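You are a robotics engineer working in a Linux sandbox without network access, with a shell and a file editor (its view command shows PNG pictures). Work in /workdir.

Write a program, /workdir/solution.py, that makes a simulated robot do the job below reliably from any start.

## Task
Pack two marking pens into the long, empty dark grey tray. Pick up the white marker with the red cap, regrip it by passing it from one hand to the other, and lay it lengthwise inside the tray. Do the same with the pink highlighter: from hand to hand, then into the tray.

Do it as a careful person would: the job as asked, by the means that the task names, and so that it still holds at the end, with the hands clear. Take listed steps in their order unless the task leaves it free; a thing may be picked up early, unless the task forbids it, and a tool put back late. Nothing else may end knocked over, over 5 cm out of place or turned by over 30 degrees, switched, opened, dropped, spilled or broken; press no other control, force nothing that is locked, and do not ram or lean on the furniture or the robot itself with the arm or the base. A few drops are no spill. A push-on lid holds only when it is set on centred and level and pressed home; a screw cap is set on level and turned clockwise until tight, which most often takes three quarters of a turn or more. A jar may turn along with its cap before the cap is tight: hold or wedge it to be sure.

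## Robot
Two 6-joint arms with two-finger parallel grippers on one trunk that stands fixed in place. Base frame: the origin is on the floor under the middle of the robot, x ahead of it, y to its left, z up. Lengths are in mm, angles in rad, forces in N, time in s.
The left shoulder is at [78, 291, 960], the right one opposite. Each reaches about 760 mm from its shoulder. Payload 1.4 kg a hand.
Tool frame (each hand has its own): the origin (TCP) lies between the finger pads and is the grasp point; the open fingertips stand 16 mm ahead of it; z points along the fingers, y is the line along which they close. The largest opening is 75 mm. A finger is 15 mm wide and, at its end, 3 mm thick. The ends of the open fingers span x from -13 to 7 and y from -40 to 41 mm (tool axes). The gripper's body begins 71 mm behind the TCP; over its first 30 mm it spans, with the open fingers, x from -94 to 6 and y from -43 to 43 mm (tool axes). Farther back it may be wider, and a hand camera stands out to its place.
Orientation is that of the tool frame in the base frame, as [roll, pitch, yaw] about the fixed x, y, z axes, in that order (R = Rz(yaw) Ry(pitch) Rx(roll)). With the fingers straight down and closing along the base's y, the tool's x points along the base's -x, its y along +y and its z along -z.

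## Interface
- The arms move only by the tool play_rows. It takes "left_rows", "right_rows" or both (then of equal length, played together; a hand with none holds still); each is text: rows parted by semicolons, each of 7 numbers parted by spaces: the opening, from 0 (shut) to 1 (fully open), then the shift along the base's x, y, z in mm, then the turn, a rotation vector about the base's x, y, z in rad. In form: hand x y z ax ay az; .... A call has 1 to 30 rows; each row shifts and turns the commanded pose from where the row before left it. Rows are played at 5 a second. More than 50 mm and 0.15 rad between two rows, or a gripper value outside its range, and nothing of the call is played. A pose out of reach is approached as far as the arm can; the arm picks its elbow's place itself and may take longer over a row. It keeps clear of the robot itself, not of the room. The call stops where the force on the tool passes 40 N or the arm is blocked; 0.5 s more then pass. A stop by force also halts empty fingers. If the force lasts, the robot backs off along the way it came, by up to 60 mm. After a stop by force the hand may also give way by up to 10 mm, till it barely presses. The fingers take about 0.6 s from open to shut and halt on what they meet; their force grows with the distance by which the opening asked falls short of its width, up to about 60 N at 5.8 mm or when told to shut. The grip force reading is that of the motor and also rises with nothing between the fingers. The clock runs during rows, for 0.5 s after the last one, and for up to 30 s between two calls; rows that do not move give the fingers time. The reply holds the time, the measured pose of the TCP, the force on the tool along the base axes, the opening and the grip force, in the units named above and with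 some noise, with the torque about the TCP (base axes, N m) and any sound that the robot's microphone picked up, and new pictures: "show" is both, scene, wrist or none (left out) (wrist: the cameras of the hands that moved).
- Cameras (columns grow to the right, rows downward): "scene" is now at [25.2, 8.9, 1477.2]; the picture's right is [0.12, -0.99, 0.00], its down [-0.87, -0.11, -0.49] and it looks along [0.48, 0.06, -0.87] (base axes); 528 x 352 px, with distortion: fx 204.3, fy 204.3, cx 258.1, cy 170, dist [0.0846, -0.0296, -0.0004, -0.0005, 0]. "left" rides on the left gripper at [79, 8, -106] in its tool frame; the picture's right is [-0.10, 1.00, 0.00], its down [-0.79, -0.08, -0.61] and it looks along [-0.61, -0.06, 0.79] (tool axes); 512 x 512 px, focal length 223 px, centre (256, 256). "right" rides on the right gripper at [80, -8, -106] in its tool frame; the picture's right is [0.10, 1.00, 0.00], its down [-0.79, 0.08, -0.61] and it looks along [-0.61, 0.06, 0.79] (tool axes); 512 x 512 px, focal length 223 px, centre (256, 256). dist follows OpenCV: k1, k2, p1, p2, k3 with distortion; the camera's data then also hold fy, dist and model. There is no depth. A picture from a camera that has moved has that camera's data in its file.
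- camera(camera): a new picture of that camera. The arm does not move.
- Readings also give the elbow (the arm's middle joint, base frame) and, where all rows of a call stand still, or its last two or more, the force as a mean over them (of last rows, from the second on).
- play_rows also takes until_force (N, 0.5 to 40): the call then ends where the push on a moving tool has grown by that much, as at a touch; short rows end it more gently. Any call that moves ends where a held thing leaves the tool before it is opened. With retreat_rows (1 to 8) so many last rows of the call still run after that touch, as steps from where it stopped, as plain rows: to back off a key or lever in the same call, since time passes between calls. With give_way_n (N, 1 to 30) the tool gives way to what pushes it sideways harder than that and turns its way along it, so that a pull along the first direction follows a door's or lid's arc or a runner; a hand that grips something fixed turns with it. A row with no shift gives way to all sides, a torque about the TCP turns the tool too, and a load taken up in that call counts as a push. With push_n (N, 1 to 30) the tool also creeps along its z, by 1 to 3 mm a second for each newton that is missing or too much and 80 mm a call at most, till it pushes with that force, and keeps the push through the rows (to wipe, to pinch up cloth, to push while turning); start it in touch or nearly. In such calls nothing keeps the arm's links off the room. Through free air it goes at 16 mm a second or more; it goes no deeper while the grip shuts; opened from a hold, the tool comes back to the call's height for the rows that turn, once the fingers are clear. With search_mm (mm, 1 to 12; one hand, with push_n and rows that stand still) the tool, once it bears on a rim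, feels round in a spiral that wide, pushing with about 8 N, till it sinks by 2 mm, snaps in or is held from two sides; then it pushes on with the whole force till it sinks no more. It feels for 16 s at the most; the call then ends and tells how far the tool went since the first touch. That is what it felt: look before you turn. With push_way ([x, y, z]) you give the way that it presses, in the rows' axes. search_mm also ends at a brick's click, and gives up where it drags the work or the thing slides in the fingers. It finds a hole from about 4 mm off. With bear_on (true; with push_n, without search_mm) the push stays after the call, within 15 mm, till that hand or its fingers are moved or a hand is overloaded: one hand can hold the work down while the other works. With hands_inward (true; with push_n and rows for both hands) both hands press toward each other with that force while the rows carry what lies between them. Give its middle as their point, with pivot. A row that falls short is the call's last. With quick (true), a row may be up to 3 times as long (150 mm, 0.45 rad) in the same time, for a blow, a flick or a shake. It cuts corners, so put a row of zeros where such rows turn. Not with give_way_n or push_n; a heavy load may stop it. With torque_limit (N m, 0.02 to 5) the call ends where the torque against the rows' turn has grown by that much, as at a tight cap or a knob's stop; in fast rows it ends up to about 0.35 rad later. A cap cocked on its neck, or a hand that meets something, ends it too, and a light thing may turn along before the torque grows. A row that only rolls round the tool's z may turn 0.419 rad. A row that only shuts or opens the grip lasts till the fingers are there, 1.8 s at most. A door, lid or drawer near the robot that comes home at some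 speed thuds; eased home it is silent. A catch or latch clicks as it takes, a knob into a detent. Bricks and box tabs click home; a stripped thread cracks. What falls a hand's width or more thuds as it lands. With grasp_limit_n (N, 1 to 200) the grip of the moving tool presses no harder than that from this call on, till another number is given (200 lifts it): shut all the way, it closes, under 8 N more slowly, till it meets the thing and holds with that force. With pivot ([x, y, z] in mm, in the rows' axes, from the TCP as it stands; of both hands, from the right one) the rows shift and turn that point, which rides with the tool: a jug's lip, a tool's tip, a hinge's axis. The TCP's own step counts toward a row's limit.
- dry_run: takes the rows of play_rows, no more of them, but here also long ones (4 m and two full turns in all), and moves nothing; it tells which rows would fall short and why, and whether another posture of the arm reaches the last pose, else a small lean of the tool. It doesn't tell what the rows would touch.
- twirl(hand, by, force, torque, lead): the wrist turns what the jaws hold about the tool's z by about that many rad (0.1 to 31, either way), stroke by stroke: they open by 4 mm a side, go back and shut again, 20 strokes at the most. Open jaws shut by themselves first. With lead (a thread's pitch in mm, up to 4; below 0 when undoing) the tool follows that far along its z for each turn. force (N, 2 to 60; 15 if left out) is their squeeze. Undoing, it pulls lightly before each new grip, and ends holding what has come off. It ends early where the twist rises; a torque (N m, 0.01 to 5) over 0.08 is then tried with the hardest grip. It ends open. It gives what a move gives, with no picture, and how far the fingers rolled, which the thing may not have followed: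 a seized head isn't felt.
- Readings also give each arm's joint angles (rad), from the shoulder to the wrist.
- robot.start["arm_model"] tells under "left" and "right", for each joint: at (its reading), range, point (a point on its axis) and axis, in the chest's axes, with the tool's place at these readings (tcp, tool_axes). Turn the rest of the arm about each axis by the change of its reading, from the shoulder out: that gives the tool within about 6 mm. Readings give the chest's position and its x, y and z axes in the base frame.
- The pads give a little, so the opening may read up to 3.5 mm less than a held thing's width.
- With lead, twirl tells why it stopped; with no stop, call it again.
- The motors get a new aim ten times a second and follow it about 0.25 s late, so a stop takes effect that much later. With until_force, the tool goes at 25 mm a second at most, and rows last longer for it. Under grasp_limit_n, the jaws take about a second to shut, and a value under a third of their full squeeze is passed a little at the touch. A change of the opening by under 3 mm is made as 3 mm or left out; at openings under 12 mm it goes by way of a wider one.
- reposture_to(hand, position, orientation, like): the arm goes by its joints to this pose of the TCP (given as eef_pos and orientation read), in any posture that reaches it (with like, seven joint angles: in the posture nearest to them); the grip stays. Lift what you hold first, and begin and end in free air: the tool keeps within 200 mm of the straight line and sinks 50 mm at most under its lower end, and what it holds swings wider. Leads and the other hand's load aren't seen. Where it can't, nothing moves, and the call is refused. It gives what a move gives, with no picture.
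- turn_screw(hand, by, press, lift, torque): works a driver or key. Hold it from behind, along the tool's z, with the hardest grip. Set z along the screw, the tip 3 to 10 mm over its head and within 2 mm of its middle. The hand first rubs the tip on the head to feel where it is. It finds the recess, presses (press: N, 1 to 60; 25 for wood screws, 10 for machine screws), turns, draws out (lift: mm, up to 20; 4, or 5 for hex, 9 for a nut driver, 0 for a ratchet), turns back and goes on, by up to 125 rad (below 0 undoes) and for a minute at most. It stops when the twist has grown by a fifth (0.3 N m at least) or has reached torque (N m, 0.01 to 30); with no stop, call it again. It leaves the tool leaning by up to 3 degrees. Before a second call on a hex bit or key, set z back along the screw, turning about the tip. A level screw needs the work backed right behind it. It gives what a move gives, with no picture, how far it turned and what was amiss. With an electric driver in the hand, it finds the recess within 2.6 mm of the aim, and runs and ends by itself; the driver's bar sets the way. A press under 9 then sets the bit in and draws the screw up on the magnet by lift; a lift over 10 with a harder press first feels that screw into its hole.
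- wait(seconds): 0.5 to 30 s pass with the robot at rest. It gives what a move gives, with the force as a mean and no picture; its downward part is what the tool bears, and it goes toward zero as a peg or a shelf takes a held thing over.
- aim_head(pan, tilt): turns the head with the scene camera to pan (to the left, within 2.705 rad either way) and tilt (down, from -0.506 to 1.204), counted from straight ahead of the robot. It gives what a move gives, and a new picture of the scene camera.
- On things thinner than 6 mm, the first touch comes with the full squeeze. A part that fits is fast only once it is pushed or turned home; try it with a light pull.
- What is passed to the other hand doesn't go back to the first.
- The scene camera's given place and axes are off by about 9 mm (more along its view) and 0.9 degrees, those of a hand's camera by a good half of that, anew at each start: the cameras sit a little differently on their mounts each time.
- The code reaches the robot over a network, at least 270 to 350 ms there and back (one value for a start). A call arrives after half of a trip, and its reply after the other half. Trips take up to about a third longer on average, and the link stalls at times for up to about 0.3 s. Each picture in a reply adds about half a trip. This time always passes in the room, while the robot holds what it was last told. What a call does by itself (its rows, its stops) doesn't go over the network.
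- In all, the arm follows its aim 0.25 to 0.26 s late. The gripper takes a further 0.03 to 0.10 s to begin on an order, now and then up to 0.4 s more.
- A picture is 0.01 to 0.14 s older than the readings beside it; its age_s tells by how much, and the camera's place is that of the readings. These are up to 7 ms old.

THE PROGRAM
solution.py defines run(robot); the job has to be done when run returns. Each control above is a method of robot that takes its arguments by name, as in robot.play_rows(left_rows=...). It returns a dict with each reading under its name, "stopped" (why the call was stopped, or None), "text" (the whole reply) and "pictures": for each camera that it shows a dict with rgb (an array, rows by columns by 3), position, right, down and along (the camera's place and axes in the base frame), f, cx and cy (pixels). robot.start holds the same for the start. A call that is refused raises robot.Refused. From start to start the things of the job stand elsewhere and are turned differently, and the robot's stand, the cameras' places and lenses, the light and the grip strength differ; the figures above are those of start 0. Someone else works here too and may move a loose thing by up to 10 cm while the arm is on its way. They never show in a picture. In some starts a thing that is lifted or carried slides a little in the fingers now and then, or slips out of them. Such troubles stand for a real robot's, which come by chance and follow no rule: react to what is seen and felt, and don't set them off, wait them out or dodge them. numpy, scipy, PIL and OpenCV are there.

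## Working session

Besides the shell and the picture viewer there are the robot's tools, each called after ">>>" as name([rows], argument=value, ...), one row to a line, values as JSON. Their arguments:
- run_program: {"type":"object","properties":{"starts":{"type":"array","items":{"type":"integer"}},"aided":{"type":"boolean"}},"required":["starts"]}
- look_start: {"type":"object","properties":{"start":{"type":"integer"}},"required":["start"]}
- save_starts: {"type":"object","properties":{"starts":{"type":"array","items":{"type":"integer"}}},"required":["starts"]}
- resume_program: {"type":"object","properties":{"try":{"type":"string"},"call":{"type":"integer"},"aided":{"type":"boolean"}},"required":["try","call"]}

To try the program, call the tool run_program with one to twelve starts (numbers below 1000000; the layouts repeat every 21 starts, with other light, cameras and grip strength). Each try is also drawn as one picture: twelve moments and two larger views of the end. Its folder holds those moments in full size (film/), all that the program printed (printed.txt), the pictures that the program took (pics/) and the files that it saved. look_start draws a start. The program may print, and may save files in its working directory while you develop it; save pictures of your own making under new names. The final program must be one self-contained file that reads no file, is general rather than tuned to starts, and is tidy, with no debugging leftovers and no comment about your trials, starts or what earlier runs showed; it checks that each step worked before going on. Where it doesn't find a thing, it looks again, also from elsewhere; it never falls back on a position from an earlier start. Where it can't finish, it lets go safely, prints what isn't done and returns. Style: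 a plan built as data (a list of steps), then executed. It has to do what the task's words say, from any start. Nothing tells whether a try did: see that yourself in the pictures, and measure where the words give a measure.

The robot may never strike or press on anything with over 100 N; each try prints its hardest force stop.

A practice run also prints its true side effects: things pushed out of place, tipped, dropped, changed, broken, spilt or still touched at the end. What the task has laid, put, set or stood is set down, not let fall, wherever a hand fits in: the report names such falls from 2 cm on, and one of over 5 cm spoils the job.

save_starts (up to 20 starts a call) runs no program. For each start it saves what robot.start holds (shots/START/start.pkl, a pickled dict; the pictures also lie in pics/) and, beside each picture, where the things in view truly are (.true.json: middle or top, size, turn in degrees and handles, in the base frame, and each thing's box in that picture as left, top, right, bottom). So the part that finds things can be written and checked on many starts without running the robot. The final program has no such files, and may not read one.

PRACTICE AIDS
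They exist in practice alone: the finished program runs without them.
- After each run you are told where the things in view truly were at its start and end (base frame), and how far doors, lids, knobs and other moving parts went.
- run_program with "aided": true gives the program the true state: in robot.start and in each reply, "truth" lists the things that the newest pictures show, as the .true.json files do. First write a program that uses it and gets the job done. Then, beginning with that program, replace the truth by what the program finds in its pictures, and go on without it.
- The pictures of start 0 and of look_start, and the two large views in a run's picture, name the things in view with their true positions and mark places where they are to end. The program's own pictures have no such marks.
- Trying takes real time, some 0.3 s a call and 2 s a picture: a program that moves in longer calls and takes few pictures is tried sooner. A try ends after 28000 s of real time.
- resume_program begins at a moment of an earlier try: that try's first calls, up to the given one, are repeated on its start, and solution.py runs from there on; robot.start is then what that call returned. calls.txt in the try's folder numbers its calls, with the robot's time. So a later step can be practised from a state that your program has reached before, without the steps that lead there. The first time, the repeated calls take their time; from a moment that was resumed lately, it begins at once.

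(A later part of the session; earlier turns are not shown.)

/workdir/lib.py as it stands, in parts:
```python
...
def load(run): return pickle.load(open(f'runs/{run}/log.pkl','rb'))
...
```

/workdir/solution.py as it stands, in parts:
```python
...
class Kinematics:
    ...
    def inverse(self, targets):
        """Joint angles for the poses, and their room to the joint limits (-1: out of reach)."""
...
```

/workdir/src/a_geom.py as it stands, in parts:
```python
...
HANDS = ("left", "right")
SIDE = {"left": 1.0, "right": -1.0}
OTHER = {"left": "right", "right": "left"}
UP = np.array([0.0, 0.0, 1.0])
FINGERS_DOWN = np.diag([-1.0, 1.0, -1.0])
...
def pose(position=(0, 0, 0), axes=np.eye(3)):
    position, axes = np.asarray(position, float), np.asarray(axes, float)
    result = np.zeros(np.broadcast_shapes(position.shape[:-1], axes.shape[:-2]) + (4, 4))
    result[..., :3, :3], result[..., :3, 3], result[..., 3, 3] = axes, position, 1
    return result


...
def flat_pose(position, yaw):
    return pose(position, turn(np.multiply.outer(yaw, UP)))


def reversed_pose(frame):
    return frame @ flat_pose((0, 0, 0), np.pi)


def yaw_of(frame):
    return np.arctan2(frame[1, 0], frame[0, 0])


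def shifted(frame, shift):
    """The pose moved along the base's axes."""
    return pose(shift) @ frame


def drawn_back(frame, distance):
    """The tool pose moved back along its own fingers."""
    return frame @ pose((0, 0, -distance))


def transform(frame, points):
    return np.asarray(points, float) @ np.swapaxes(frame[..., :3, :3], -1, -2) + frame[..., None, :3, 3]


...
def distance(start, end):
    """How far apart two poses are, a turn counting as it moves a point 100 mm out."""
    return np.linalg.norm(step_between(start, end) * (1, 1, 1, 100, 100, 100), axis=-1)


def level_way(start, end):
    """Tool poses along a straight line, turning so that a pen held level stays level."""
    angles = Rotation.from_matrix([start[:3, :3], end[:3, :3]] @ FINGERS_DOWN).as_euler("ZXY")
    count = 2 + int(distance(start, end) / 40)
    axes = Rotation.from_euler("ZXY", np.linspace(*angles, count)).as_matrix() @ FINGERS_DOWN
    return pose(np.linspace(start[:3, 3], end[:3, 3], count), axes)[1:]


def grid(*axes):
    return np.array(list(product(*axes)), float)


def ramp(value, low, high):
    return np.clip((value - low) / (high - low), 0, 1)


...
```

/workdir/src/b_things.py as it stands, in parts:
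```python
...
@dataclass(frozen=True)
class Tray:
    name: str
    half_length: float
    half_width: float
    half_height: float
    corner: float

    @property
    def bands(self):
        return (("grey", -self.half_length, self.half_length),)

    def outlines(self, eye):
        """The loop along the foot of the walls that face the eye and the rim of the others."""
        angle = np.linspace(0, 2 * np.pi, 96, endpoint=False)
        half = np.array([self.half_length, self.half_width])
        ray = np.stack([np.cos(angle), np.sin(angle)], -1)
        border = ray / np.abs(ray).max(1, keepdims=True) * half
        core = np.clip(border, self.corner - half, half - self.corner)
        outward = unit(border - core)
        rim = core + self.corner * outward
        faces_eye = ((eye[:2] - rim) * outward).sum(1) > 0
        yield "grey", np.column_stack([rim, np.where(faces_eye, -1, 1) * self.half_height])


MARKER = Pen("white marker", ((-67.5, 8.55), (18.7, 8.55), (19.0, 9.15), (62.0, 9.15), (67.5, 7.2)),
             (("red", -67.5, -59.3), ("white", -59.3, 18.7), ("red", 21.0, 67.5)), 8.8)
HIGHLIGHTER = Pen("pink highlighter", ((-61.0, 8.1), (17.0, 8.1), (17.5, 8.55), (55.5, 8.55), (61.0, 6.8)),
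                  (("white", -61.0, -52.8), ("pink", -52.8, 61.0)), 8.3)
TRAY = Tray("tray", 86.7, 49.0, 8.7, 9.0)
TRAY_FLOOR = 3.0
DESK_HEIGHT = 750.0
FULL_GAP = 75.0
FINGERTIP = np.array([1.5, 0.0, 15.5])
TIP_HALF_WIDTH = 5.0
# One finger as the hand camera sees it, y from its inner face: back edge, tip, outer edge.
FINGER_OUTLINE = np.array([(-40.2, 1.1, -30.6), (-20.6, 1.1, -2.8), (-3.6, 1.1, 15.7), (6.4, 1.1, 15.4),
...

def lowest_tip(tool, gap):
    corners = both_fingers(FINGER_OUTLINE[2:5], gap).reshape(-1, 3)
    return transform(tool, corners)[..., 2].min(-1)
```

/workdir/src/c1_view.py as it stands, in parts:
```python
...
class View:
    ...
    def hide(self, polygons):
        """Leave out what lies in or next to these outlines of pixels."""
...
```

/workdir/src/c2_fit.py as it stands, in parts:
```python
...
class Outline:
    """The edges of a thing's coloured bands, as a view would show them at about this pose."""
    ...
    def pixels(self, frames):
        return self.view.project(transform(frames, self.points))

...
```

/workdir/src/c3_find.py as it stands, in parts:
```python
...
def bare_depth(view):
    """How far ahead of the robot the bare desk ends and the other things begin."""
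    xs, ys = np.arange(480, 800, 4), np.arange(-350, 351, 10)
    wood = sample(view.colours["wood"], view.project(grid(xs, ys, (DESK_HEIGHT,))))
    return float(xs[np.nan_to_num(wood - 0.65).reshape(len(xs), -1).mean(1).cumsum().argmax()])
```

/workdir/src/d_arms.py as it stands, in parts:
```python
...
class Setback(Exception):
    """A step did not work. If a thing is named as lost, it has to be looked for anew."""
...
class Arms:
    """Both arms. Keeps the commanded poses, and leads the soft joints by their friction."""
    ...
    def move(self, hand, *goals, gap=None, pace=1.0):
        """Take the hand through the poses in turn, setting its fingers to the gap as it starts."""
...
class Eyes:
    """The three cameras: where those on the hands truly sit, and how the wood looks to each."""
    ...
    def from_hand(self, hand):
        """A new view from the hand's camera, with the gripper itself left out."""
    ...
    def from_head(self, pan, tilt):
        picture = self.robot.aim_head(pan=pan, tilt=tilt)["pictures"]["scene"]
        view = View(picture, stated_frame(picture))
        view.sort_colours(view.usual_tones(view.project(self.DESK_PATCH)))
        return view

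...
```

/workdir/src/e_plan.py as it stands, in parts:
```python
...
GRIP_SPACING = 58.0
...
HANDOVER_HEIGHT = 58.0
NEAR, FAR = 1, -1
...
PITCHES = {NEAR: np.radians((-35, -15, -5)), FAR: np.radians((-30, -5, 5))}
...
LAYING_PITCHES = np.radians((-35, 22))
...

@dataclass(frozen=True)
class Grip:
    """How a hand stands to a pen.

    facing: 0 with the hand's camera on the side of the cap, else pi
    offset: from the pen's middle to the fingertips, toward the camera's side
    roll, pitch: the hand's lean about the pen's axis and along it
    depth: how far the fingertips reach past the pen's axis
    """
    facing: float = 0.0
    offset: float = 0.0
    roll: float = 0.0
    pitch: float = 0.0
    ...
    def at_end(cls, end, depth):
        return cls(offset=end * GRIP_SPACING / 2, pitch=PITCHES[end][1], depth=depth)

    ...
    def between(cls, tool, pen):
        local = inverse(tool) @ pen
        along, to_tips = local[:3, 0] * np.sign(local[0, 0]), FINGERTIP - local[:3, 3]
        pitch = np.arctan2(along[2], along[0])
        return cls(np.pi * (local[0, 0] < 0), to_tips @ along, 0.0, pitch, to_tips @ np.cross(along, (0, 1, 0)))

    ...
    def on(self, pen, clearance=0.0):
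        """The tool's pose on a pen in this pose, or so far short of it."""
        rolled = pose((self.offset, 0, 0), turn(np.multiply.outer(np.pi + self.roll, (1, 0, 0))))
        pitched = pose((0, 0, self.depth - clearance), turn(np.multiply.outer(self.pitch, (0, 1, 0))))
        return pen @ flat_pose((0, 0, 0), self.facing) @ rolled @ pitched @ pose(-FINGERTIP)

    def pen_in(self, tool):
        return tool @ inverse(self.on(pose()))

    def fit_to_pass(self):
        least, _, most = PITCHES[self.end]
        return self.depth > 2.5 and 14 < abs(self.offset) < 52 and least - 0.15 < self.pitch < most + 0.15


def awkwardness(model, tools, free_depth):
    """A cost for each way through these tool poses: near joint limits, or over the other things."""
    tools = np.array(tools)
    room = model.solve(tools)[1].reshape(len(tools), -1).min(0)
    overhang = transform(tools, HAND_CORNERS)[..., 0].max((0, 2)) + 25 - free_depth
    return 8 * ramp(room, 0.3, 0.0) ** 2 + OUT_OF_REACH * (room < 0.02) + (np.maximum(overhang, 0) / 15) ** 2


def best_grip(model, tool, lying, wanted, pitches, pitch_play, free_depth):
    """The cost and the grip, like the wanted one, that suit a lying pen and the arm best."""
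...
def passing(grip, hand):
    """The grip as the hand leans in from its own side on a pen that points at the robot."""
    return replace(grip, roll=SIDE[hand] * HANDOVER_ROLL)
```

```bash
cd /workdir && cat > src/f_job.py <<'E'


# ---------------------------------------------------------------- the steps of the job

PARK = (280, 450, 950)
# Places of the left hand, mirrored for the right, from which its camera overlooks the desk.
LOOKOUTS = ((370, 440, 905), (390, 300, 890), (390, 150, 890))
HEAD_AIMS = ((0.0, 0.95), (0.5, 0.9), (-0.5, 0.9))
DESK_FRONT = 350.0
HOLDING_GAP = 11.0
RELEASE_GAP = 27.0
PRESS = 7.0
# The stages of an approach: clearance, gap of the fingers, and the misalignment that may remain.
PICK_STAGES = ((100, FULL_GAP, 55), (35, 40, 14))
TAKE_STAGES = ((70, 60, 35), (30, 44, 12), (0, 44, 8))
LAY_STAGES = ((80, 0, 50), (32, 0, 14))


def upright(hand, place):
    return pose(np.multiply(place, (1, SIDE[hand], 1)), FINGERS_DOWN)


def on_desk(thing, frame):
    return flat_pose((*frame[:2, 3], DESK_HEIGHT + thing.half_height), yaw_of(frame))


def lies_lengthwise(pen, local):
    """Whether a pen, posed so in the tray's frame, lies along the tray on its floor."""
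    ends = np.abs(transform(local, grid((-pen.half_length, pen.half_length), (0,), (0,)))).max(0)
    inside = ends[0] < TRAY.half_length + 1 and ends[1] < TRAY.half_width - 2
    return inside and local[2, 3] < 10 and abs(local[1, 0]) < 0.22 and abs(local[2, 0]) < 0.09


class Job:
    """What the robot knows of the things, and the steps that it can take."""

    def __init__(self, robot):
        self.arms = Arms(robot)
        self.eyes = Eyes(robot, self.arms)
        self.free_depth = None
        self.places = {}     # thing: where it last lay
        self.misses = []     # (thing, place) where a closer look did not show it
        self.taker = {}      # pen: the hand to which it has been passed
        self.packed = {}     # pen: its pose in the tray's frame
        self.hand = self.pen = self.grip = None     # which hand holds which pen, and how

    # The steps.

    def calibrate(self, hand):
        self._park(OTHER[hand])
        for place in LOOKOUTS:
            self.arms.move(hand, upright(hand, place), gap=FULL_GAP)
            if self.eyes.calibrate(hand) > 0.45:
                return
        if self.eyes.mount_quality[hand] < 0.33:
            raise Setback(f"the {hand} camera does not show its fingers clearly")

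    def find(self, thing):
        found = []
        for view in self._search_views():
            self.free_depth = self.free_depth or bare_depth(view)
            reach = (self.free_depth - DESK_FRONT) / 2
            middle = np.array([DESK_FRONT + reach, 0, DESK_HEIGHT + thing.half_height])
            for score, frame in likely_places(view, thing, middle, (reach, 700)):
                misses = sum(t is thing and np.linalg.norm((frame - f)[:2, 3]) < 60 for t, f in self.misses)
                found.append((score - 0.15 * misses, frame))
            score, frame = max(found, key=lambda entry: entry[0])
            if score > 0.42:
                break
        if score < 0.2:
            raise Setback(f"the {thing} is nowhere to be seen")
        self._note(thing, frame)

    def pick_up(self, pen):
        hand, end = min(product([self.taker[pen]] if pen in self.taker else HANDS, (NEAR, FAR)),
                        key=lambda choice: self._effort(pen, *choice))
        self._park(OTHER[hand])
        grip, lying = self._close_in(hand, PICK_STAGES,
                                     aim=lambda: (self._taking(hand, end, pen, self.places[pen])[1], self.places[pen]),
                                     look=lambda view: self._locate(view, pen))
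        self._touch_down(hand, grip.on(lying))
        seen = fit(self.eyes.from_hand(hand), pen, lying, (5, 5, 5, 0, 0.05, 0.05))
        reached = Grip.between(self.arms.tool(hand), seen.frame)
        if seen.quality < 0.3 or reached.depth < 0:
            raise Setback(f"the fingers did not come down round the {pen}")
        self._grasp(hand, pen, reached)
        self.packed.pop(pen, None)
        self.arms.move(hand, shifted(grip.on(lying), HANDOVER_HEIGHT * UP))
        self._check_grip(self.eyes.from_hand(hand))

    def hand_over(self, pen):
        giver, taker = self.hand, OTHER[self.hand]
        self._park(taker)
        pitch = self._taking(taker, -self.grip.end, pen, self._lane(pen))[1].pitch
        self.places[pen] = on_desk(pen, meeting := self._meeting(pitch))
        self.arms.move(giver, passing(self.grip, giver).on(meeting))
        offered = [self._check_grip(self.eyes.from_hand(giver))]
        second = self._second_grip(pitch)

        def look(view):
            doubt = 2 if len(offered) == 1 else 1
            seen = fit(view, pen, offered[-1], doubt * np.array([6, 6, 6, 0, 0.04, 0.04]))
            if seen.quality < 0.2:
                raise Setback(f"the {taker} hand does not see the {pen} that it is to take")
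            offered.append(seen.frame)

        self.arms.move(taker, second.on(offered[0], 140))
        self._close_in(taker, TAKE_STAGES, aim=lambda: (second, offered[-1]), look=look)
        self._grasp(taker, pen, Grip.between(self.arms.tool(taker), offered[-1]))
        self.taker[pen] = taker

    def lay_in_tray(self, pen):
        hand = self.hand
        self._back_off(OTHER[hand])
        self._park(OTHER[hand])

        def look(view):
            held = self._check_grip(view)
            view.hide([Outline(view, pen, held).pixels(held)])
            self._survey_tray(view, self.packed)

        grip, lane = self._close_in(hand, LAY_STAGES,
                                    aim=lambda: (self._laying(self._lane(pen)), self._lane(pen)), look=look)
        self._put_down(grip, lane)

    def inspect(self, pen):
        hand = self.taker[pen]
        for offset, clearance in ((-45, 90), (-80, 60)):
            outlook = self._choose(hand, self.places[TRAY], Grip(offset=offset, pitch=-0.15), LAYING_PITCHES, 0.2)[1]
            self.arms.move(hand, outlook.on(self.places[TRAY], clearance), gap=FULL_GAP)
            amiss = self._survey_tray(self.eyes.from_hand(hand), dict.fromkeys([pen, *self.packed]))
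            if not amiss:
                return
        raise Setback(f"the {amiss[0]} does not lie lengthwise in the tray", lost=amiss[0])

    def withdraw(self, hand):
        self._park(hand)
        if not self._is_parked(hand):
            raise Setback(f"the {hand} hand has not come clear")

    # After a setback.

    def recover(self):
        """Bring the empty hands out into free air; gives the pen that has slipped out, if one has."""
        slipped = None
        if self.pen and self.arms.gap(self.hand) < HOLDING_GAP:
            slipped, self.hand, self.pen = self.pen, None, None
        for hand in HANDS:
            if hand != self.hand:
                self._back_off(hand)
        return slipped

    def give_up(self):
        self.recover()
        if self.pen:
            self._park(OTHER[self.hand])
            self._put_back()
        for hand in HANDS:
            self._park(hand)

    # Looking.

    def _search_views(self):
        """Views of the desk, from the head and then from the empty hands."""
        empty = [hand for hand in HANDS if hand != self.hand]
        for hand in empty:
            self._park(hand)
        if self.pen:
            self.arms.move(self.hand, upright(self.hand, (470, 330, 850)))
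        for pan, tilt in HEAD_AIMS:
            yield self.eyes.from_head(pan, tilt)
        for hand in empty:
            for place in LOOKOUTS[::2]:
                self.arms.move(hand, upright(hand, place), gap=FULL_GAP)
                yield self.eyes.from_hand(hand)
            self._park(hand)

    def _note(self, thing, frame):
        if thing is TRAY and frame[:3, 0] @ self.places.get(TRAY, frame)[:3, 0] < 0:
            frame = reversed_pose(frame)
        self.places[thing] = frame

    def _locate(self, view, thing):
        seen = find_lying(view, thing, on_desk(thing, self.places[thing]))
        if seen.quality < 0.45:
            self.misses.append((thing, self.places[thing]))
            raise Setback(f"the {thing} is not seen where it was", lost=thing)
        self._note(thing, seen.frame)

    def _survey_tray(self, view, pens):
        """Note where the tray and these pens in it are; gives those that do not lie as they should."""
        self._locate(view, TRAY)
        tray, amiss = self.places[TRAY], []
        for pen in pens:
            seen = find_lying(view, pen, tray @ self.packed[pen] if pen in self.packed else self._lane(pen))
            if seen.quality > 0.35 and lies_lengthwise(pen, inverse(tray) @ seen.frame):
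                self.packed[pen] = inverse(tray) @ seen.frame
            else:
                amiss.append(pen)
        return amiss

    def _check_grip(self, view):
        """See how the held pen sits in the fingers now; gives its pose."""
        pen, tool = self.pen, self.arms.tool(self.hand)
        if self.arms.gap(self.hand) < HOLDING_GAP:
            raise Setback(f"the {pen} has slipped out of the fingers")
        sightings = []
        for droop in (0, 0.35, 0.7, 1.1):
            drooped = replace(self.grip, pitch=self.grip.pitch - self.grip.end * droop)
            sightings.append(fit(view, pen, drooped.pen_in(tool), (8, 1.5, 8, 0, 0.15, 0.02)))
            if sightings[-1].quality > 0.55:
                break
        seen = max(sightings, key=lambda sighting: sighting.quality)
        if seen.quality > 0.25:
            self.grip = Grip.between(tool, seen.frame)
        if pen not in self.taker and not self.grip.fit_to_pass():
            self._put_back()
            raise Setback(f"the {pen} has slid in the fingers", lost=pen)
        return replace(self.grip, roll=roll_of(tool)).pen_in(tool)

    # Choosing.

    def _choose(self, hand, lying, wanted, pitches, pitch_play):
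        return best_grip(self.arms.model[hand], self.arms.tool(hand), lying, wanted, pitches, pitch_play,
                         self.free_depth)

    def _taking(self, hand, end, pen, lying):
        return self._choose(hand, lying, Grip.at_end(end, pen.half_width), PITCHES[end][::2], 0.5)

    def _laying(self, place):
        return self._choose(self.hand, place, self.grip, LAYING_PITCHES, 0.04)[1]

    def _effort(self, pen, hand, end):
        """A cost for picking the pen up with this hand at this end, and for laying it down after."""
        layer, laid_end = (hand, end) if pen in self.taker else (OTHER[hand], -end)
        across = SIDE[hand] * (self.places[TRAY] - self.places[pen])[1, 3] / 200
        return (self._taking(hand, end, pen, self.places[pen])[0]
                + self._taking(layer, laid_end, pen, self._lane(pen))[0] + across)

    def _lane(self, pen):
        """Where the pen is to lie: along the tray, to one side, with room for the fingers."""
        taken = next((local[1, 3] for other, local in self.packed.items() if other is not pen), -20)
        side = -np.copysign(np.clip(40 - abs(taken), 16, 25), taken)
        return self.places[TRAY] @ pose((0, side, TRAY_FLOOR - TRAY.half_height + pen.half_width))

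    def _second_grip(self, pitch):
        offset = self.grip.offset - self.grip.end * max(GRIP_SPACING, abs(self.grip.offset) + 20)
        return passing(replace(self.grip, offset=offset, pitch=pitch, depth=10.5), OTHER[self.hand])

    def _meeting(self, pitch):
        """The pen's pose for the handover: low over bare desk, and within both hands' reach."""
        giver, taker, second = self.hand, OTHER[self.hand], self._second_grip(pitch)
        spots = grid((440, 460, 480), np.arange(-200, 201, 20), (DESK_HEIGHT + HANDOVER_HEIGHT,))
        frames = flat_pose(spots, np.pi - self.grip.facing)
        cost = (awkwardness(self.arms.model[giver], [passing(self.grip, giver).on(frames, c) for c in (0, 70)],
                            self.free_depth)
                + awkwardness(self.arms.model[taker], [second.on(frames, c) for c in (0, 140)], self.free_depth)
                + (((spots[:, :2] - (480, 0)) / (60, 200)) ** 2).sum(1)
                + np.abs(spots[:, 1] - self.places[self.pen][1, 3]) / 200)
        for thing, frame in self.places.items():
            if thing is not self.pen:
                axis = transform(inverse(frame) @ frames, grid((-60, 0, 60), (0,), (0,)))[..., :2]
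                beyond = np.maximum(np.abs(axis) - (thing.half_length, thing.half_width), 0)
                cost += 5 * ramp(np.linalg.norm(beyond, axis=-1).min(1), 90, 0) ** 2
        return frames[cost.argmin()]

    # Moving.

    def _is_parked(self, hand):
        return distance(self.arms.tool(hand), upright(hand, PARK)) < 40

    def _park(self, hand):
        if not self._is_parked(hand):
            self.arms.move(hand, upright(hand, PARK), gap=FULL_GAP)

    def _back_off(self, hand):
        """If the hand is down among the things, let go and draw it back."""
        tool = self.arms.tool(hand)
        if tool[2, 3] < DESK_HEIGHT + 95:
            if self.arms.gap(hand) < RELEASE_GAP - 2:
                self.arms.move(hand, gap=40)
            self.arms.move(hand, drawn_back(tool, 70))

    def _close_in(self, hand, stages, aim, look):
        """Approach stage by stage, looking after each move; gives the grip and the place aimed at."""
        stage, (grip, place) = 0, aim()
        for _ in range(len(stages) + 5):
            clearance, gap, tolerance = stages[stage]
            self.arms.move(hand, grip.on(place, clearance), gap=gap)
            look(self.eyes.from_hand(hand))
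            grip, place = aim()
            off = distance(self.arms.tool(hand), grip.on(place, clearance))
            if off < tolerance:
                stage += 1
                if stage == len(stages):
                    return grip, place
            elif stage and off > stages[0][2]:
                self.arms.move(hand, drawn_back(self.arms.tool(hand), stages[0][0] - clearance))
                stage = 0
        raise Setback(f"the {hand} hand does not get to its place")

    def _touch_down(self, hand, tool):
        self.arms.move(hand, shifted(tool, 22 * UP), shifted(tool, -PRESS * UP), pace=0.4)

    def _grasp(self, hand, pen, grip):
        self.arms.move(hand, gap=0)
        if not HOLDING_GAP < self.arms.gap(hand) < RELEASE_GAP - 3:
            raise Setback(f"the {hand} hand did not get hold of the {pen}")
        self.hand, self.pen, self.grip = hand, pen, grip

    def _put_down(self, grip, place):
        hand = self.hand
        self._touch_down(hand, grip.on(place))
        self.arms.move(hand, shifted(self.arms.tool(hand), 1.5 * UP))
        if self.arms.gap(hand) < HOLDING_GAP:
            raise Setback(f"the {self.pen} has slipped out of the fingers")
        self.arms.move(hand, gap=RELEASE_GAP)
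        self.hand = self.pen = None
        self.arms.move(hand, shifted(self.arms.tool(hand), 60 * UP))

    def _put_back(self):
        place = self.places[self.pen]
        grip = self._laying(place)
        self.arms.move(self.hand, grip.on(place, 50))
        self._put_down(grip, place)


# ---------------------------------------------------------------- the plan

SETBACK_LIMIT = 16
PLAN = [
    ("calibrate", "left"), ("calibrate", "right"),
    ("find", TRAY), ("find", MARKER), ("find", HIGHLIGHTER),
    ("pick_up", MARKER), ("hand_over", MARKER), ("lay_in_tray", MARKER), ("inspect", MARKER),
    ("pick_up", HIGHLIGHTER), ("hand_over", HIGHLIGHTER), ("lay_in_tray", HIGHLIGHTER), ("inspect", HIGHLIGHTER),
    ("withdraw", "left"), ("withdraw", "right"),
]


def run(robot):
    """Work through the plan. A step that fails is tried again; a lost thing's steps are done anew."""
    job, done, setbacks = Job(robot), set(), []
    while len(done) < len(PLAN) and len(setbacks) < SETBACK_LIMIT:
        try:
            if setbacks:
                lost = {job.recover(), getattr(setbacks[-1], "lost", None)}
                done = {(action, subject) for action, subject in done if subject not in lost or action == "hand_over"}
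            for action, subject in PLAN:
                if (action, subject) not in done:
                    getattr(job, action)(subject)
                    done.add((action, subject))
        except (Setback, robot.Refused) as setback:
            print(f"Setback: {setback}")
            setbacks.append(setback)
    undone = [f"{action} {subject}".replace("_", " ") for action, subject in PLAN if (action, subject) not in done]
    if not undone:
        print("Both pens were passed from hand to hand and lie lengthwise in the tray.")
        return
    try:
        job.give_up()
    except (Setback, robot.Refused) as setback:
        print(f"Could not withdraw: {setback}")
    print("Not done: " + "; ".join(undone))
E
python3 - <<'E'
s=open('/workdir/src/a_geom.py').read()
s=s.replace('''def level_way(start, end):
    """Tool poses along a straight line, turning so that a pen held level stays level."""
    angles = Rotation.from_matrix([start[:3, :3], end[:3, :3]] @ FINGERS_DOWN).as_euler("ZXY")
    count = 2 + int(distance(start, end) / 40)
    axes = Rotation.from_euler("ZXY", np.linspace(*angles, count)).as_matrix() @ FINGERS_DOWN
''','''def lean_of(tool):
    """The tool's yaw, roll and pitch, counted from fingers straight down."""
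    return Rotation.from_matrix(tool[:3, :3] @ FINGERS_DOWN).as_euler("ZXY")


def level_way(start, end):
    """Tool poses along a straight line, turning so that a pen held level stays level."""
    count = 2 + int(distance(start, end) / 40)
    axes = Rotation.from_euler("ZXY", np.linspace(lean_of(start), lean_of(end), count)).as_matrix() @ FINGERS_DOWN
''')
open('/workdir/src/a_geom.py','w').write(s)
s=open('/workdir/src/f_job.py').read().replace('roll=roll_of(tool)','roll=-lean_of(tool)[1]');open('/workdir/src/f_job.py','w').write(s)
s=open('/workdir/src/b_things.py').read()
s=s.replace('''@dataclass(frozen=True)
class Pen:
    """A pen: its radius along its axis, the cap last, and its bands (colour, from, to)."""
    name: str
''','''@dataclass(frozen=True)
class Thing:
    name: str

    def __str__(self):
        return self.name


@dataclass(frozen=True)
class Pen(Thing):
    """A pen: its radius along its axis, the cap last, and its bands (colour, from, to)."""
''').replace('''class Tray:
    name: str
''','''class Tray(Thing):
''').replace("TIP_HALF_WIDTH = 5.0\n","")
s=s[:s.index("\n\ndef lowest_tip")]
open('/workdir/src/b_things.py','w').write(s)
E
cat > src/dbg.py <<'E'

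import pickle as _pk,sys as _sys
np.set_printoptions(precision=1,suppress=True,linewidth=200)
_LOG=[];_TXT=[]
def _say(*a): _TXT.append(' '.join(map(str,a)))
def _tag():
    f=_sys._getframe();n=[]
    while f:
        if isinstance(f.f_locals.get('self'),Job) and f.f_code.co_name[0]!='<': n.append(f.f_code.co_name)
        f=f.f_back
    return '/'.join(n[::-1])
def _ps(F): return '%s yaw %.0f tilt %.0f'%(F[:3,3],np.degrees(yaw_of(F)),np.degrees(np.arcsin(F[2,0])))
class Recorder:
    def __init__(s,robot): s._r=robot;s.start=robot.start;s.Refused=robot.Refused;_LOG.append(dict(tag='start',reply=robot.start,fits=[]))
    def __getattr__(s,n):
        f=getattr(s._r,n)
        def g(**k):
            r=f(**k);_LOG.append(dict(tag=_tag(),call=n,args=k,reply={**_LOG[-1]['reply'],**r},fits=[]));i=len(_LOG)-1
            if n=='play_rows':
                h='left' if 'left_rows' in k else 'right';T=pose(r[h+'_eef_pos'],Rotation.from_euler('xyz',r[h+'_orientation']).as_matrix())
                _say(i,r['time'],_tag(),h[0],T[:3,3],np.degrees(lean_of(T)).round(),'F',r[h+'_force'],'gap',r[h+'_finger_gap'],r['stopped'] or '',[v for kk,v in r.items() if 'sound' in kk or 'hear' in kk] or '')
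            else:
                _say(i,n,k,[(t['name'][:4],*t['centre'],t.get('yaw'),t.get('tilt')) for t in r.get('truth',[]) if t['name'] in('marker pen','highlighter','craft stick tray')] or '')
            return r
        return g
_fit,_find,_places,_run=fit,find_lying,likely_places,run
_deep=[0]
def _rec(kind,view,thing,guess,s):
    _LOG[-1]['fits'].append((thing.name,view.frame,s.frame,s.quality));r=_LOG[-1]['reply'];h=list(r['pictures'])[0];x=''
    if h!='scene' and thing is not TRAY:
        T=pose(r[h+'_eef_pos'],Rotation.from_euler('xyz',r[h+'_orientation']).as_matrix());g=Grip.between(T,s.frame)
        x='| off %.0f pitch %.0f depth %.1f y %.1f'%(g.offset,np.degrees(g.pitch),g.depth,transform(inverse(T)@s.frame,[(g.offset*np.cos(g.facing),0,0)])[0,1])
        tr=[f for f in _LOG[-1]['fits'] if f[0]=='tray']
        if tr: x='| in tray '+_ps(inverse(tr[-1][2])@s.frame)
    _say('      ',kind,thing.name[:5],_ps(s.frame),'d',(s.frame-guess)[:3,3],'q %.2f seen %.2f'%(s.quality,s.seen),x)
def fit(view,thing,guess,spread):
    s=_fit(view,thing,guess,spread)
    if not _deep[0]: _rec('fit',view,thing,guess,s)
    return s
def find_lying(view,thing,expected):
    _deep[0]=1;s=_find(view,thing,expected);_deep[0]=0;_rec('find',view,thing,expected,s);return s
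def likely_places(view,thing,*a):
    f=_places(view,thing,*a)
    if not _deep[0]:
        _LOG[-1]['fits'].append((thing.name,view.frame,f[0][1],f[0][0]));_say('       places',thing.name,*['%.2f %s;'%(s,_ps(F)) for s,F in f],a[1])
    return f
_init=Setback.__init__
def _sb(self,*a,**k): _say('!!! SETBACK',a[0]);_init(self,*a,**k)
Setback.__init__=_sb
def run(robot):
    try: _run(Recorder(robot))
    finally:
        _pk.dump(_LOG,open('log.pkl','wb'));open('trace.txt','w').write('\n'.join(_TXT)+'\n');_LOG.clear();_TXT.clear()
E
cat > build.sh <<'E'
#!/bin/bash
cd /workdir
cat src/a_geom.py src/b_things.py src/c1_view.py src/c2_fit.py src/c3_find.py src/d_arms.py src/e_plan.py src/f_job.py "$@" > solution.py
python3 -c "import solution" && wc solution.py
E
chmod +x build.sh; ./build.sh src/dbg.py
cat > w2.py <<'E'
import glob,json,pickle,time
from solution import *
for n in range(21):
    st=pickle.load(open(f'shots/{n}/start.pkl','rb'))
    class R: start=st
    J=Job(R);th={}
    for m in (n,n+21):
      for f in glob.glob(f'shots/{m}/pics/*.true.json'):
        for t in json.load(open(f))['things']: th.setdefault(t['name'],t)
    for k,nm in ((MARKER,'marker pen'),(HIGHLIGHTER,'highlighter'),(TRAY,'craft stick tray')):
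        J.places[k]=flat_pose(th[nm]['centre'],np.radians(th[nm].get('yaw',0)))
    J.free_depth=th['battery tray']['centre'][0]-37.5
    for h in HANDS:
        J.arms.readings[h+'_eef_pos']=upright(h,PARK)[:3,3];J.arms.readings[h+'_orientation']=[np.pi,0,np.pi]
    o=f'{n:2} {J.free_depth:.0f} tray {J.places[TRAY][:2,3]}'
    for pen in MARKER,HIGHLIGHTER:
        t=time.time()
        c={(h,e):J._effort(pen,h,e) for h in HANDS for e in (NEAR,FAR)};h,e=min(c,key=c.get)
        c1,g1=J._taking(h,e,pen,J.places[pen]);c2,g2=J._taking(OTHER[h],-e,pen,J._lane(pen))
        J.hand,J.pen,J.grip=h,pen,g1;H=J._meeting(g2.pitch)
        o+=' | %s %s %2d pick %4.1f %s put %4.1f %s meet %s'%(J.places[pen][:2,3],h[0],e,c1,np.degrees(lean_of(g1.on(J.places[pen]))).round().astype(int),c2,np.degrees(lean_of(g2.on(J._lane(pen)))).round().astype(int),H[:2,3])
        J.places[pen]=J._lane(pen)
    print(o,'%.1f'%(time.time()-t))
E
python3 w2.py
```

```text
 1080  5383 49717 solution.pyTraceback (most recent call last):
  File "/workdir/w2.py", line 12, in <module>
    J.free_depth=th['battery tray']['centre'][0]-37.5
                 ~~^^^^^^^^^^^^^^^^
KeyError: 'battery tray'
```

```bash
cd /workdir && sed -i "s/J.free_depth=th\['battery tray'\]\['centre'\]\[0\]-37.5/J.free_depth=th.get('battery tray',{'centre':[710]})['centre'][0]-37.5/" w2.py && python3 w2.py
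```

```text
 0 672 tray [553.  31.] | [ 588. -122.] r  1 pick  0.1 [ 41   0 -20] put  0.9 [-31   0 -30] meet [ 480. -120.] | [600. 225.] l  1 pick  0.1 [ 20   0 -20] put  2.6 [-31  15 -30] meet [480. 200.] 1.0
 1 672 tray [486. -15.] | [ 504. -264.] r -1 pick  0.2 [61  0 -5] put  0.0 [  4   0 -15] meet [ 480. -160.] | [455. 134.] l -1 pick  0.2 [63  0 -5] put  0.0 [  4   0 -15] meet [480. 120.] 1.0
 2 672 tray [523.  26.] | [ 459. -160.] r -1 pick  0.4 [86  0 -5] put  0.4 [-90   0 -15] meet [ 480. -160.] | [484. 275.] l -1 pick  0.3 [-79   0  -5] put  0.4 [ 90   0 -20] meet [460. 200.] 1.1
 3 622 tray [ 450. -142.] | [ 450. -366.] r -1 pick  0.3 [-83   0  -5] put  0.2 [ 16  -5 -20] meet [480.  20.] | [541. 163.] l  1 pick  0.3 [-72   0 -15] put  0.0 [16  0 -5] meet [480. 100.] 1.2
 4 672 tray [501.  36.] | [ 444. -241.] r -1 pick  0.0 [-6  0 -5] put  0.4 [-88   0 -15] meet [ 480. -140.] | [464. 226.] l -1 pick  0.0 [11  0 -5] put  0.6 [ 92  -5 -20] meet [460. 200.] 1.0
 5 672 tray [474. -13.] | [ 598. -241.] r -1 pick  0.5 [-87   5  -5] put  0.0 [ 11   0 -15] meet [ 480. -160.] | [585. 195.] l  1 pick  0.0 [ -5   0 -15] put  0.3 [ 11   5 -15] meet [480. 140.] 1.0
 6 622 tray [483. -34.] | [ 487. -346.] r -1 pick  0.2 [-32   0 -15] put  0.3 [-72   0 -15] meet [ 480. -200.] | [466. 213.] l  1 pick  0.1 [-40   0 -15] put  0.4 [-72   5  -5] meet [480. 160.] 0.7
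 7 672 tray [491. -31.] | [ 527. -291.] r -1 pick  0.3 [-79   0  -5] put  0.4 [-87   0 -20] meet [ 460. -200.] | [615. 116.] l -1 pick  1.8 [-100   15  -10] put  0.4 [ 93   0 -15] meet [480. 140.] 0.8
 8 622 tray [478.  -4.] | [ 519. -321.] r  1 pick  0.2 [-60   0 -15] put  0.3 [65 -5 -5] meet [ 480. -180.] | [477. 162.] l -1 pick  0.0 [ 11   0 -10] put  0.2 [ 65   0 -15] meet [480. 180.] 0.6
 9 672 tray [545.  28.] | [ 525. -185.] r -1 pick  0.2 [-64   0  -5] put  0.0 [-21   0 -15] meet [ 480. -120.] | [587. 219.] l  1 pick  0.0 [  2   0 -15] put  0.8 [-21  10 -20] meet [480. 200.] 0.6
10 672 tray [527. -11.] | [ 428. -199.] r  1 pick  0.3 [ 72   0 -15] put  0.4 [69 -5 -5] meet [ 460. -200.] | [511. 326.] l -1 pick  0.1 [-39   0  -5] put  0.2 [ 69   0 -15] meet [480. 180.] 0.6
11 672 tray [541.  52.] | [ 505. -106.] r  1 pick  0.1 [-33   0 -15] put  0.4 [76 -5 -5] meet [ 480. -120.] | [545. 310.] l -1 pick  0.2 [ -5   0 -15] put  0.4 [ 76   0 -25] meet [480. 200.] 0.6
12 672 tray [540. -57.] | [ 452. -258.] r -1 pick  0.1 [-43   0  -5] put  0.7 [-96   5 -25] meet [ 460. -200.] | [566. 155.] l  1 pick  0.0 [ 11   0 -15] put  0.6 [ 84  -5 -10] meet [480. 120.] 0.8
13 622 tray [466. -54.] | [ 485. -226.] r -1 pick  0.1 [ 41   0 -10] put  0.4 [-88   0 -15] meet [ 480. -200.] | [466. 133.] l -1 pick  0.0 [-20   0  -5] put  0.4 [ 92   0 -15] meet [480. 120.] 1.2
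14 672 tray [508.   1.] | [ 614. -196.] r -1 pick  1.1 [109 -10  -5] put  0.5 [-101    0  -15] meet [ 480. -180.] | [432. 261.] l -1 pick  0.0 [-15   0  -5] put  0.3 [ 79   0 -15] meet [480. 180.] 1.2
15 672 tray [581. -50.] | [ 565. -249.] r -1 pick  0.4 [67 -5 -5] put  0.6 [ -8   0 -35] meet [ 480. -180.] | [495.  76.] l -1 pick  0.2 [-42   0 -15] put  0.1 [ -8   0 -20] meet [480.  80.] 1.0
16 672 tray [514. -34.] | [ 576. -203.] r  1 pick  0.1 [-46   0 -15] put  0.9 [-98   5 -20] meet [ 480. -200.] | [581. 191.] l  1 pick  0.0 [ 23   0 -15] put  0.5 [ 82   0 -15] meet [480. 140.] 1.0
17 622 tray [503.  -5.] | [ 440. -194.] r -1 pick  0.2 [60  0 -5] put  0.6 [-99   5 -15] meet [ 480. -180.] | [585. 193.] l -1 pick  2.5 [ 96 -15   0] put  0.3 [ 81   0 -15] meet [440. 160.] 0.9
18 672 tray [511. -51.] | [ 564. -260.] r -1 pick  0.4 [81 -5 -5] put  0.5 [-95   0 -20] meet [ 460. -200.] | [479. 226.] l -1 pick  0.0 [-11   0  -5] put  0.4 [ 85   0 -15] meet [480. 140.] 1.2
19 672 tray [487. -92.] | [ 514. -312.] r -1 pick  0.0 [16  0 -5] put  0.2 [-16   0 -25] meet [480.  60.] | [543. 245.] l  1 pick  0.3 [ 80   0 -15] put  0.0 [-16   0  -5] meet [480. 100.] 1.0
20 672 tray [523. -46.] | [ 513. -327.] r -1 pick  0.3 [-75   0  -5] put  0.2 [ 37  -5 -20] meet [ 460. -200.] | [569. 187.] l  1 pick  0.0 [-12   0 -15] put  0.4 [ 37   0 -20] meet [480. 140.] 1.0
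```

>>> run_program(starts=[0,1,3,7], aided=true)

```text
start 0: the program ran to its end; ended at 229 s after 102 calls; force stops 3, the hardest at 47 N; side effects: stick tray was pushed out of place; picture: runs/007_start0/film.png
truly, at the start (base frame, mm): marker pen middle [588.0, -122.0, 759.0], turned 41.0 degrees; craft stick tray middle [553.0, 31.0, 759.0], turned -31.0 degrees; highlighter middle [600.0, 225.0, 758.0], turned 20.0 degrees
truly, at the end (base frame, mm): marker pen middle [588.0, 117.0, 762.0], turned -72.0 degrees; craft stick tray middle [602.0, 119.0, 759.0], turned -70.0 degrees; highlighter middle [444.0, 223.0, 758.0], turned -11.0 degrees; adapter cord middle [655.0, 484.0, 752.0]
truly, parts that move: test button slides from 0 (shut) to 2 (open) mm: -0 at the start, -0 to -0 on the way, -0 at the end; top drawer unit drawer slides from 0 (shut) to 455 (open) mm: 0 at the start, 0 to 0 on the way, 0 at the end
nd on something outside); the commanded pose is now the measured one
Setback: the right arm stopped: stopped in row 15 (right hand): the arm was blocked (hand on something outside); the commanded pose is now the measured one
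Setback: the right arm stopped: stopped in row 7 (right hand): the arm was blocked (hand on something outside); the commanded pose is now the measured one
Setback: the right arm stopped: stopped in row 5 (right hand): the force on the tool passed its limit at 40 N (the readings are from after the stop); the commanded pose is now the measured one
Setback: the right arm stopped: stopped in row 4 (right hand): the force on the tool passed its limit at 40 N (the readings are from after the stop); the commanded pose is now the measured one
Setback: the right arm stopped: stopped in row 13 (right hand): the arm was blocked (hand on something outside); the commanded pose is now the measured one
Setback: the right arm stopped: stopped in row 8 (right hand): the arm was blocked (hand on something outside); the commanded pose is now the measured one
Setback: the right arm stopped: stopped in row 10 (right hand): the arm was blocked (hand on something outside); the commanded pose is now the measured one
Setback: the right arm stopped: stopped in row 10 (right hand): the force on the tool passed its limit at 47 N (the readings are from after the stop); the commanded pose is now the measured one
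Setback: the right arm stopped: stopped in row 9 (right hand): the arm was blocked (hand on something outside); the commanded pose is now the measured one
Setback: the tray is not seen where it was
Setback: the right arm stopped: stopped in row 20 (right hand): the arm was blocked (hand on something outside); the commanded pose is now the measured one
Setback: the right arm stopped: stopped in row 11 (right hand): the arm was blocked (hand on something outside); the commanded pose is now the measured one
Setback: the right arm stopped: stopped in row 10 (right hand): the arm was blocked (hand on something outside); the commanded pose is now the measured one
Setback: the right arm stopped: stopped in row 10 (right hand): the arm was blocked (hand on something outside); the commanded pose is now the measured one
Setback: the right arm stopped: stopped in row 9 (right hand): the arm was blocked (hand on something outside); the commanded pose is now the measured one
Not done: lay in tray pink highlighter; inspect pink highlighter; withdraw left; withdraw right

start 1: the program ran to its end; ended at 548 s after 359 calls; force stops 1, the hardest at 40 N; side effects: none; picture: runs/007_start1/film.png
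truly, at the start (base frame, mm): marker pen middle [504.0, -264.0, 759.0], turned 61.0 degrees; craft stick tray middle [486.0, -15.0, 759.0], turned 4.0 degrees; highlighter middle [455.0, 134.0, 758.0], turned -117.0 degrees
truly, at the end (base frame, mm): marker pen middle [485.0, 4.0, 762.0], turned 3.0 degrees; craft stick tray middle [487.0, -20.0, 759.0], turned 5.0 degrees; highlighter middle [484.0, 118.0, 758.0], turned -180.0 degrees; adapter cord middle [655.0, 484.0, 752.0]
truly, parts that move: test button slides from 0 (shut) to 2 (open) mm: -0 at the start, -0 to -0 on the way, -0 at the end; top drawer unit drawer slides from 0 (shut) to 455 (open) mm: 0 at the start, 0 to 0 on the way, 0 at the end
Setback: the right arm stopped: stopped in row 12 (right hand): the force on the tool passed its limit at 40 N (the readings are from after the stop); the commanded pose is now the measured one
Setback: the right arm stopped: stopped in row 14 (left hand): the arm was blocked (hand on the other arm); the commanded pose is now the measured one
Setback: the right hand does not get to its place
Setback: the right hand does not get to its place
Setback: the right hand does not get to its place
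Setback: the right hand does not get to its place
Setback: the right hand does not get to its place
Setback: the right hand does not get to its place
Setback: the right hand does not get to its place
Setback: the right hand does not get to its place
Setback: the right hand does not get to its place
Setback: the right hand does not get to its place
Setback: the right hand does not get to its place
Setback: the right hand does not get to its place
Setback: the right hand does not get to its place
Setback: the right hand does not get to its place
Not done: hand over pink highlighter; lay in tray pink highlighter; inspect pink highlighter; withdraw left; withdraw right

start 3: the program ran to its end; ended at 157 s after 81 calls; force stops 0; side effects: none; picture: runs/007_start3/film.png
truly, at the start (base frame, mm): marker pen middle [450.0, -366.0, 759.0], turned 97.0 degrees; craft stick tray middle [450.0, -142.0, 759.0], turned 16.0 degrees; highlighter middle [541.0, 163.0, 758.0], turned -72.0 degrees; AA battery middle [660.0, -280.0, 761.0], turned 0.0 degrees; AA battery middle [660.0, -260.0, 761.0], turned 0.0 degrees; AA battery middle [660.0, -240.0, 761.0], turned 0.0 degrees; AA battery middle [660.0, -220.0, 761.0], turned 0.0 degrees; battery tray middle [660.0, -230.0, 760.0], turned -90.0 degrees; rechargeable AA battery middle [660.0, -200.0, 761.0], turned 0.0 degrees; rechargeable AA battery middle [660.0, -180.0, 761.0], turned 0.0 degrees; sponge middle [675.0, -445.0, 766.0]; pliers middle [707.0, -353.0, 758.0], turned 9.0 degrees; test button middle [666.0, -85.0, 771.0], slid to -0.0 (shut 0.0, open 2.0); battery tester middle [675.0, -85.0, 767.0], turned -90.0 degrees
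truly, at the end (base frame, mm): marker pen middle [446.0, -119.0, 764.0], turned -164.0 degrees; craft stick tray middle [455.0, -143.0, 759.0], turned 15.0 degrees; highlighter middle [464.0, -161.0, 762.0], turned 15.0 degrees; adapter cord middle [605.0, 484.0, 752.0]; sponge middle [675.0, -445.0, 766.0]
truly, parts that move: test button slides from 0 (shut) to 2 (open) mm: -0 at the start, -0 to -0 on the way, -0 at the end; kitchen scale tare button slides from 0 (shut) to 2 (open) mm: -0 at the start, -0 to -0 on the way, -0 at the end; top drawer unit drawer slides from 0 (shut) to 455 (open) mm: 0 at the start, 0 to 0 on the way, 0 at the end
Both pens were passed from hand to hand and lie lengthwise in the tray.

start 7: the program ran to its end; ended at 166 s after 80 calls; force stops 1, the hardest at 46 N; side effects: none; picture: runs/007_start7/film.png
truly, at the start (base frame, mm): marker pen middle [527.0, -291.0, 759.0], turned -79.0 degrees; craft stick tray middle [491.0, -31.0, 759.0], turned -87.0 degrees; highlighter middle [615.0, 116.0, 758.0], turned -100.0 degrees
truly, at the end (base frame, mm): marker pen middle [500.0, -54.0, 763.0], turned -68.0 degrees; craft stick tray middle [535.0, -44.0, 759.0], turned -68.0 degrees; highlighter middle [556.0, -48.0, 762.0], turned 111.0 degrees
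truly, parts that move: test button slides from 0 (shut) to 2 (open) mm: -0 at the start, -0 to -0 on the way, -0 at the end; top drawer unit drawer slides from 0 (shut) to 455 (open) mm: 0 at the start, 0 to 0 on the way, 0 at the end
Setback: the right arm stopped: stopped in row 23 (right hand): the force on the tool passed its limit at 46 N (the readings are from after the stop); the commanded pose is now the measured one
Both pens were passed from hand to hand and lie lengthwise in the tray.
```

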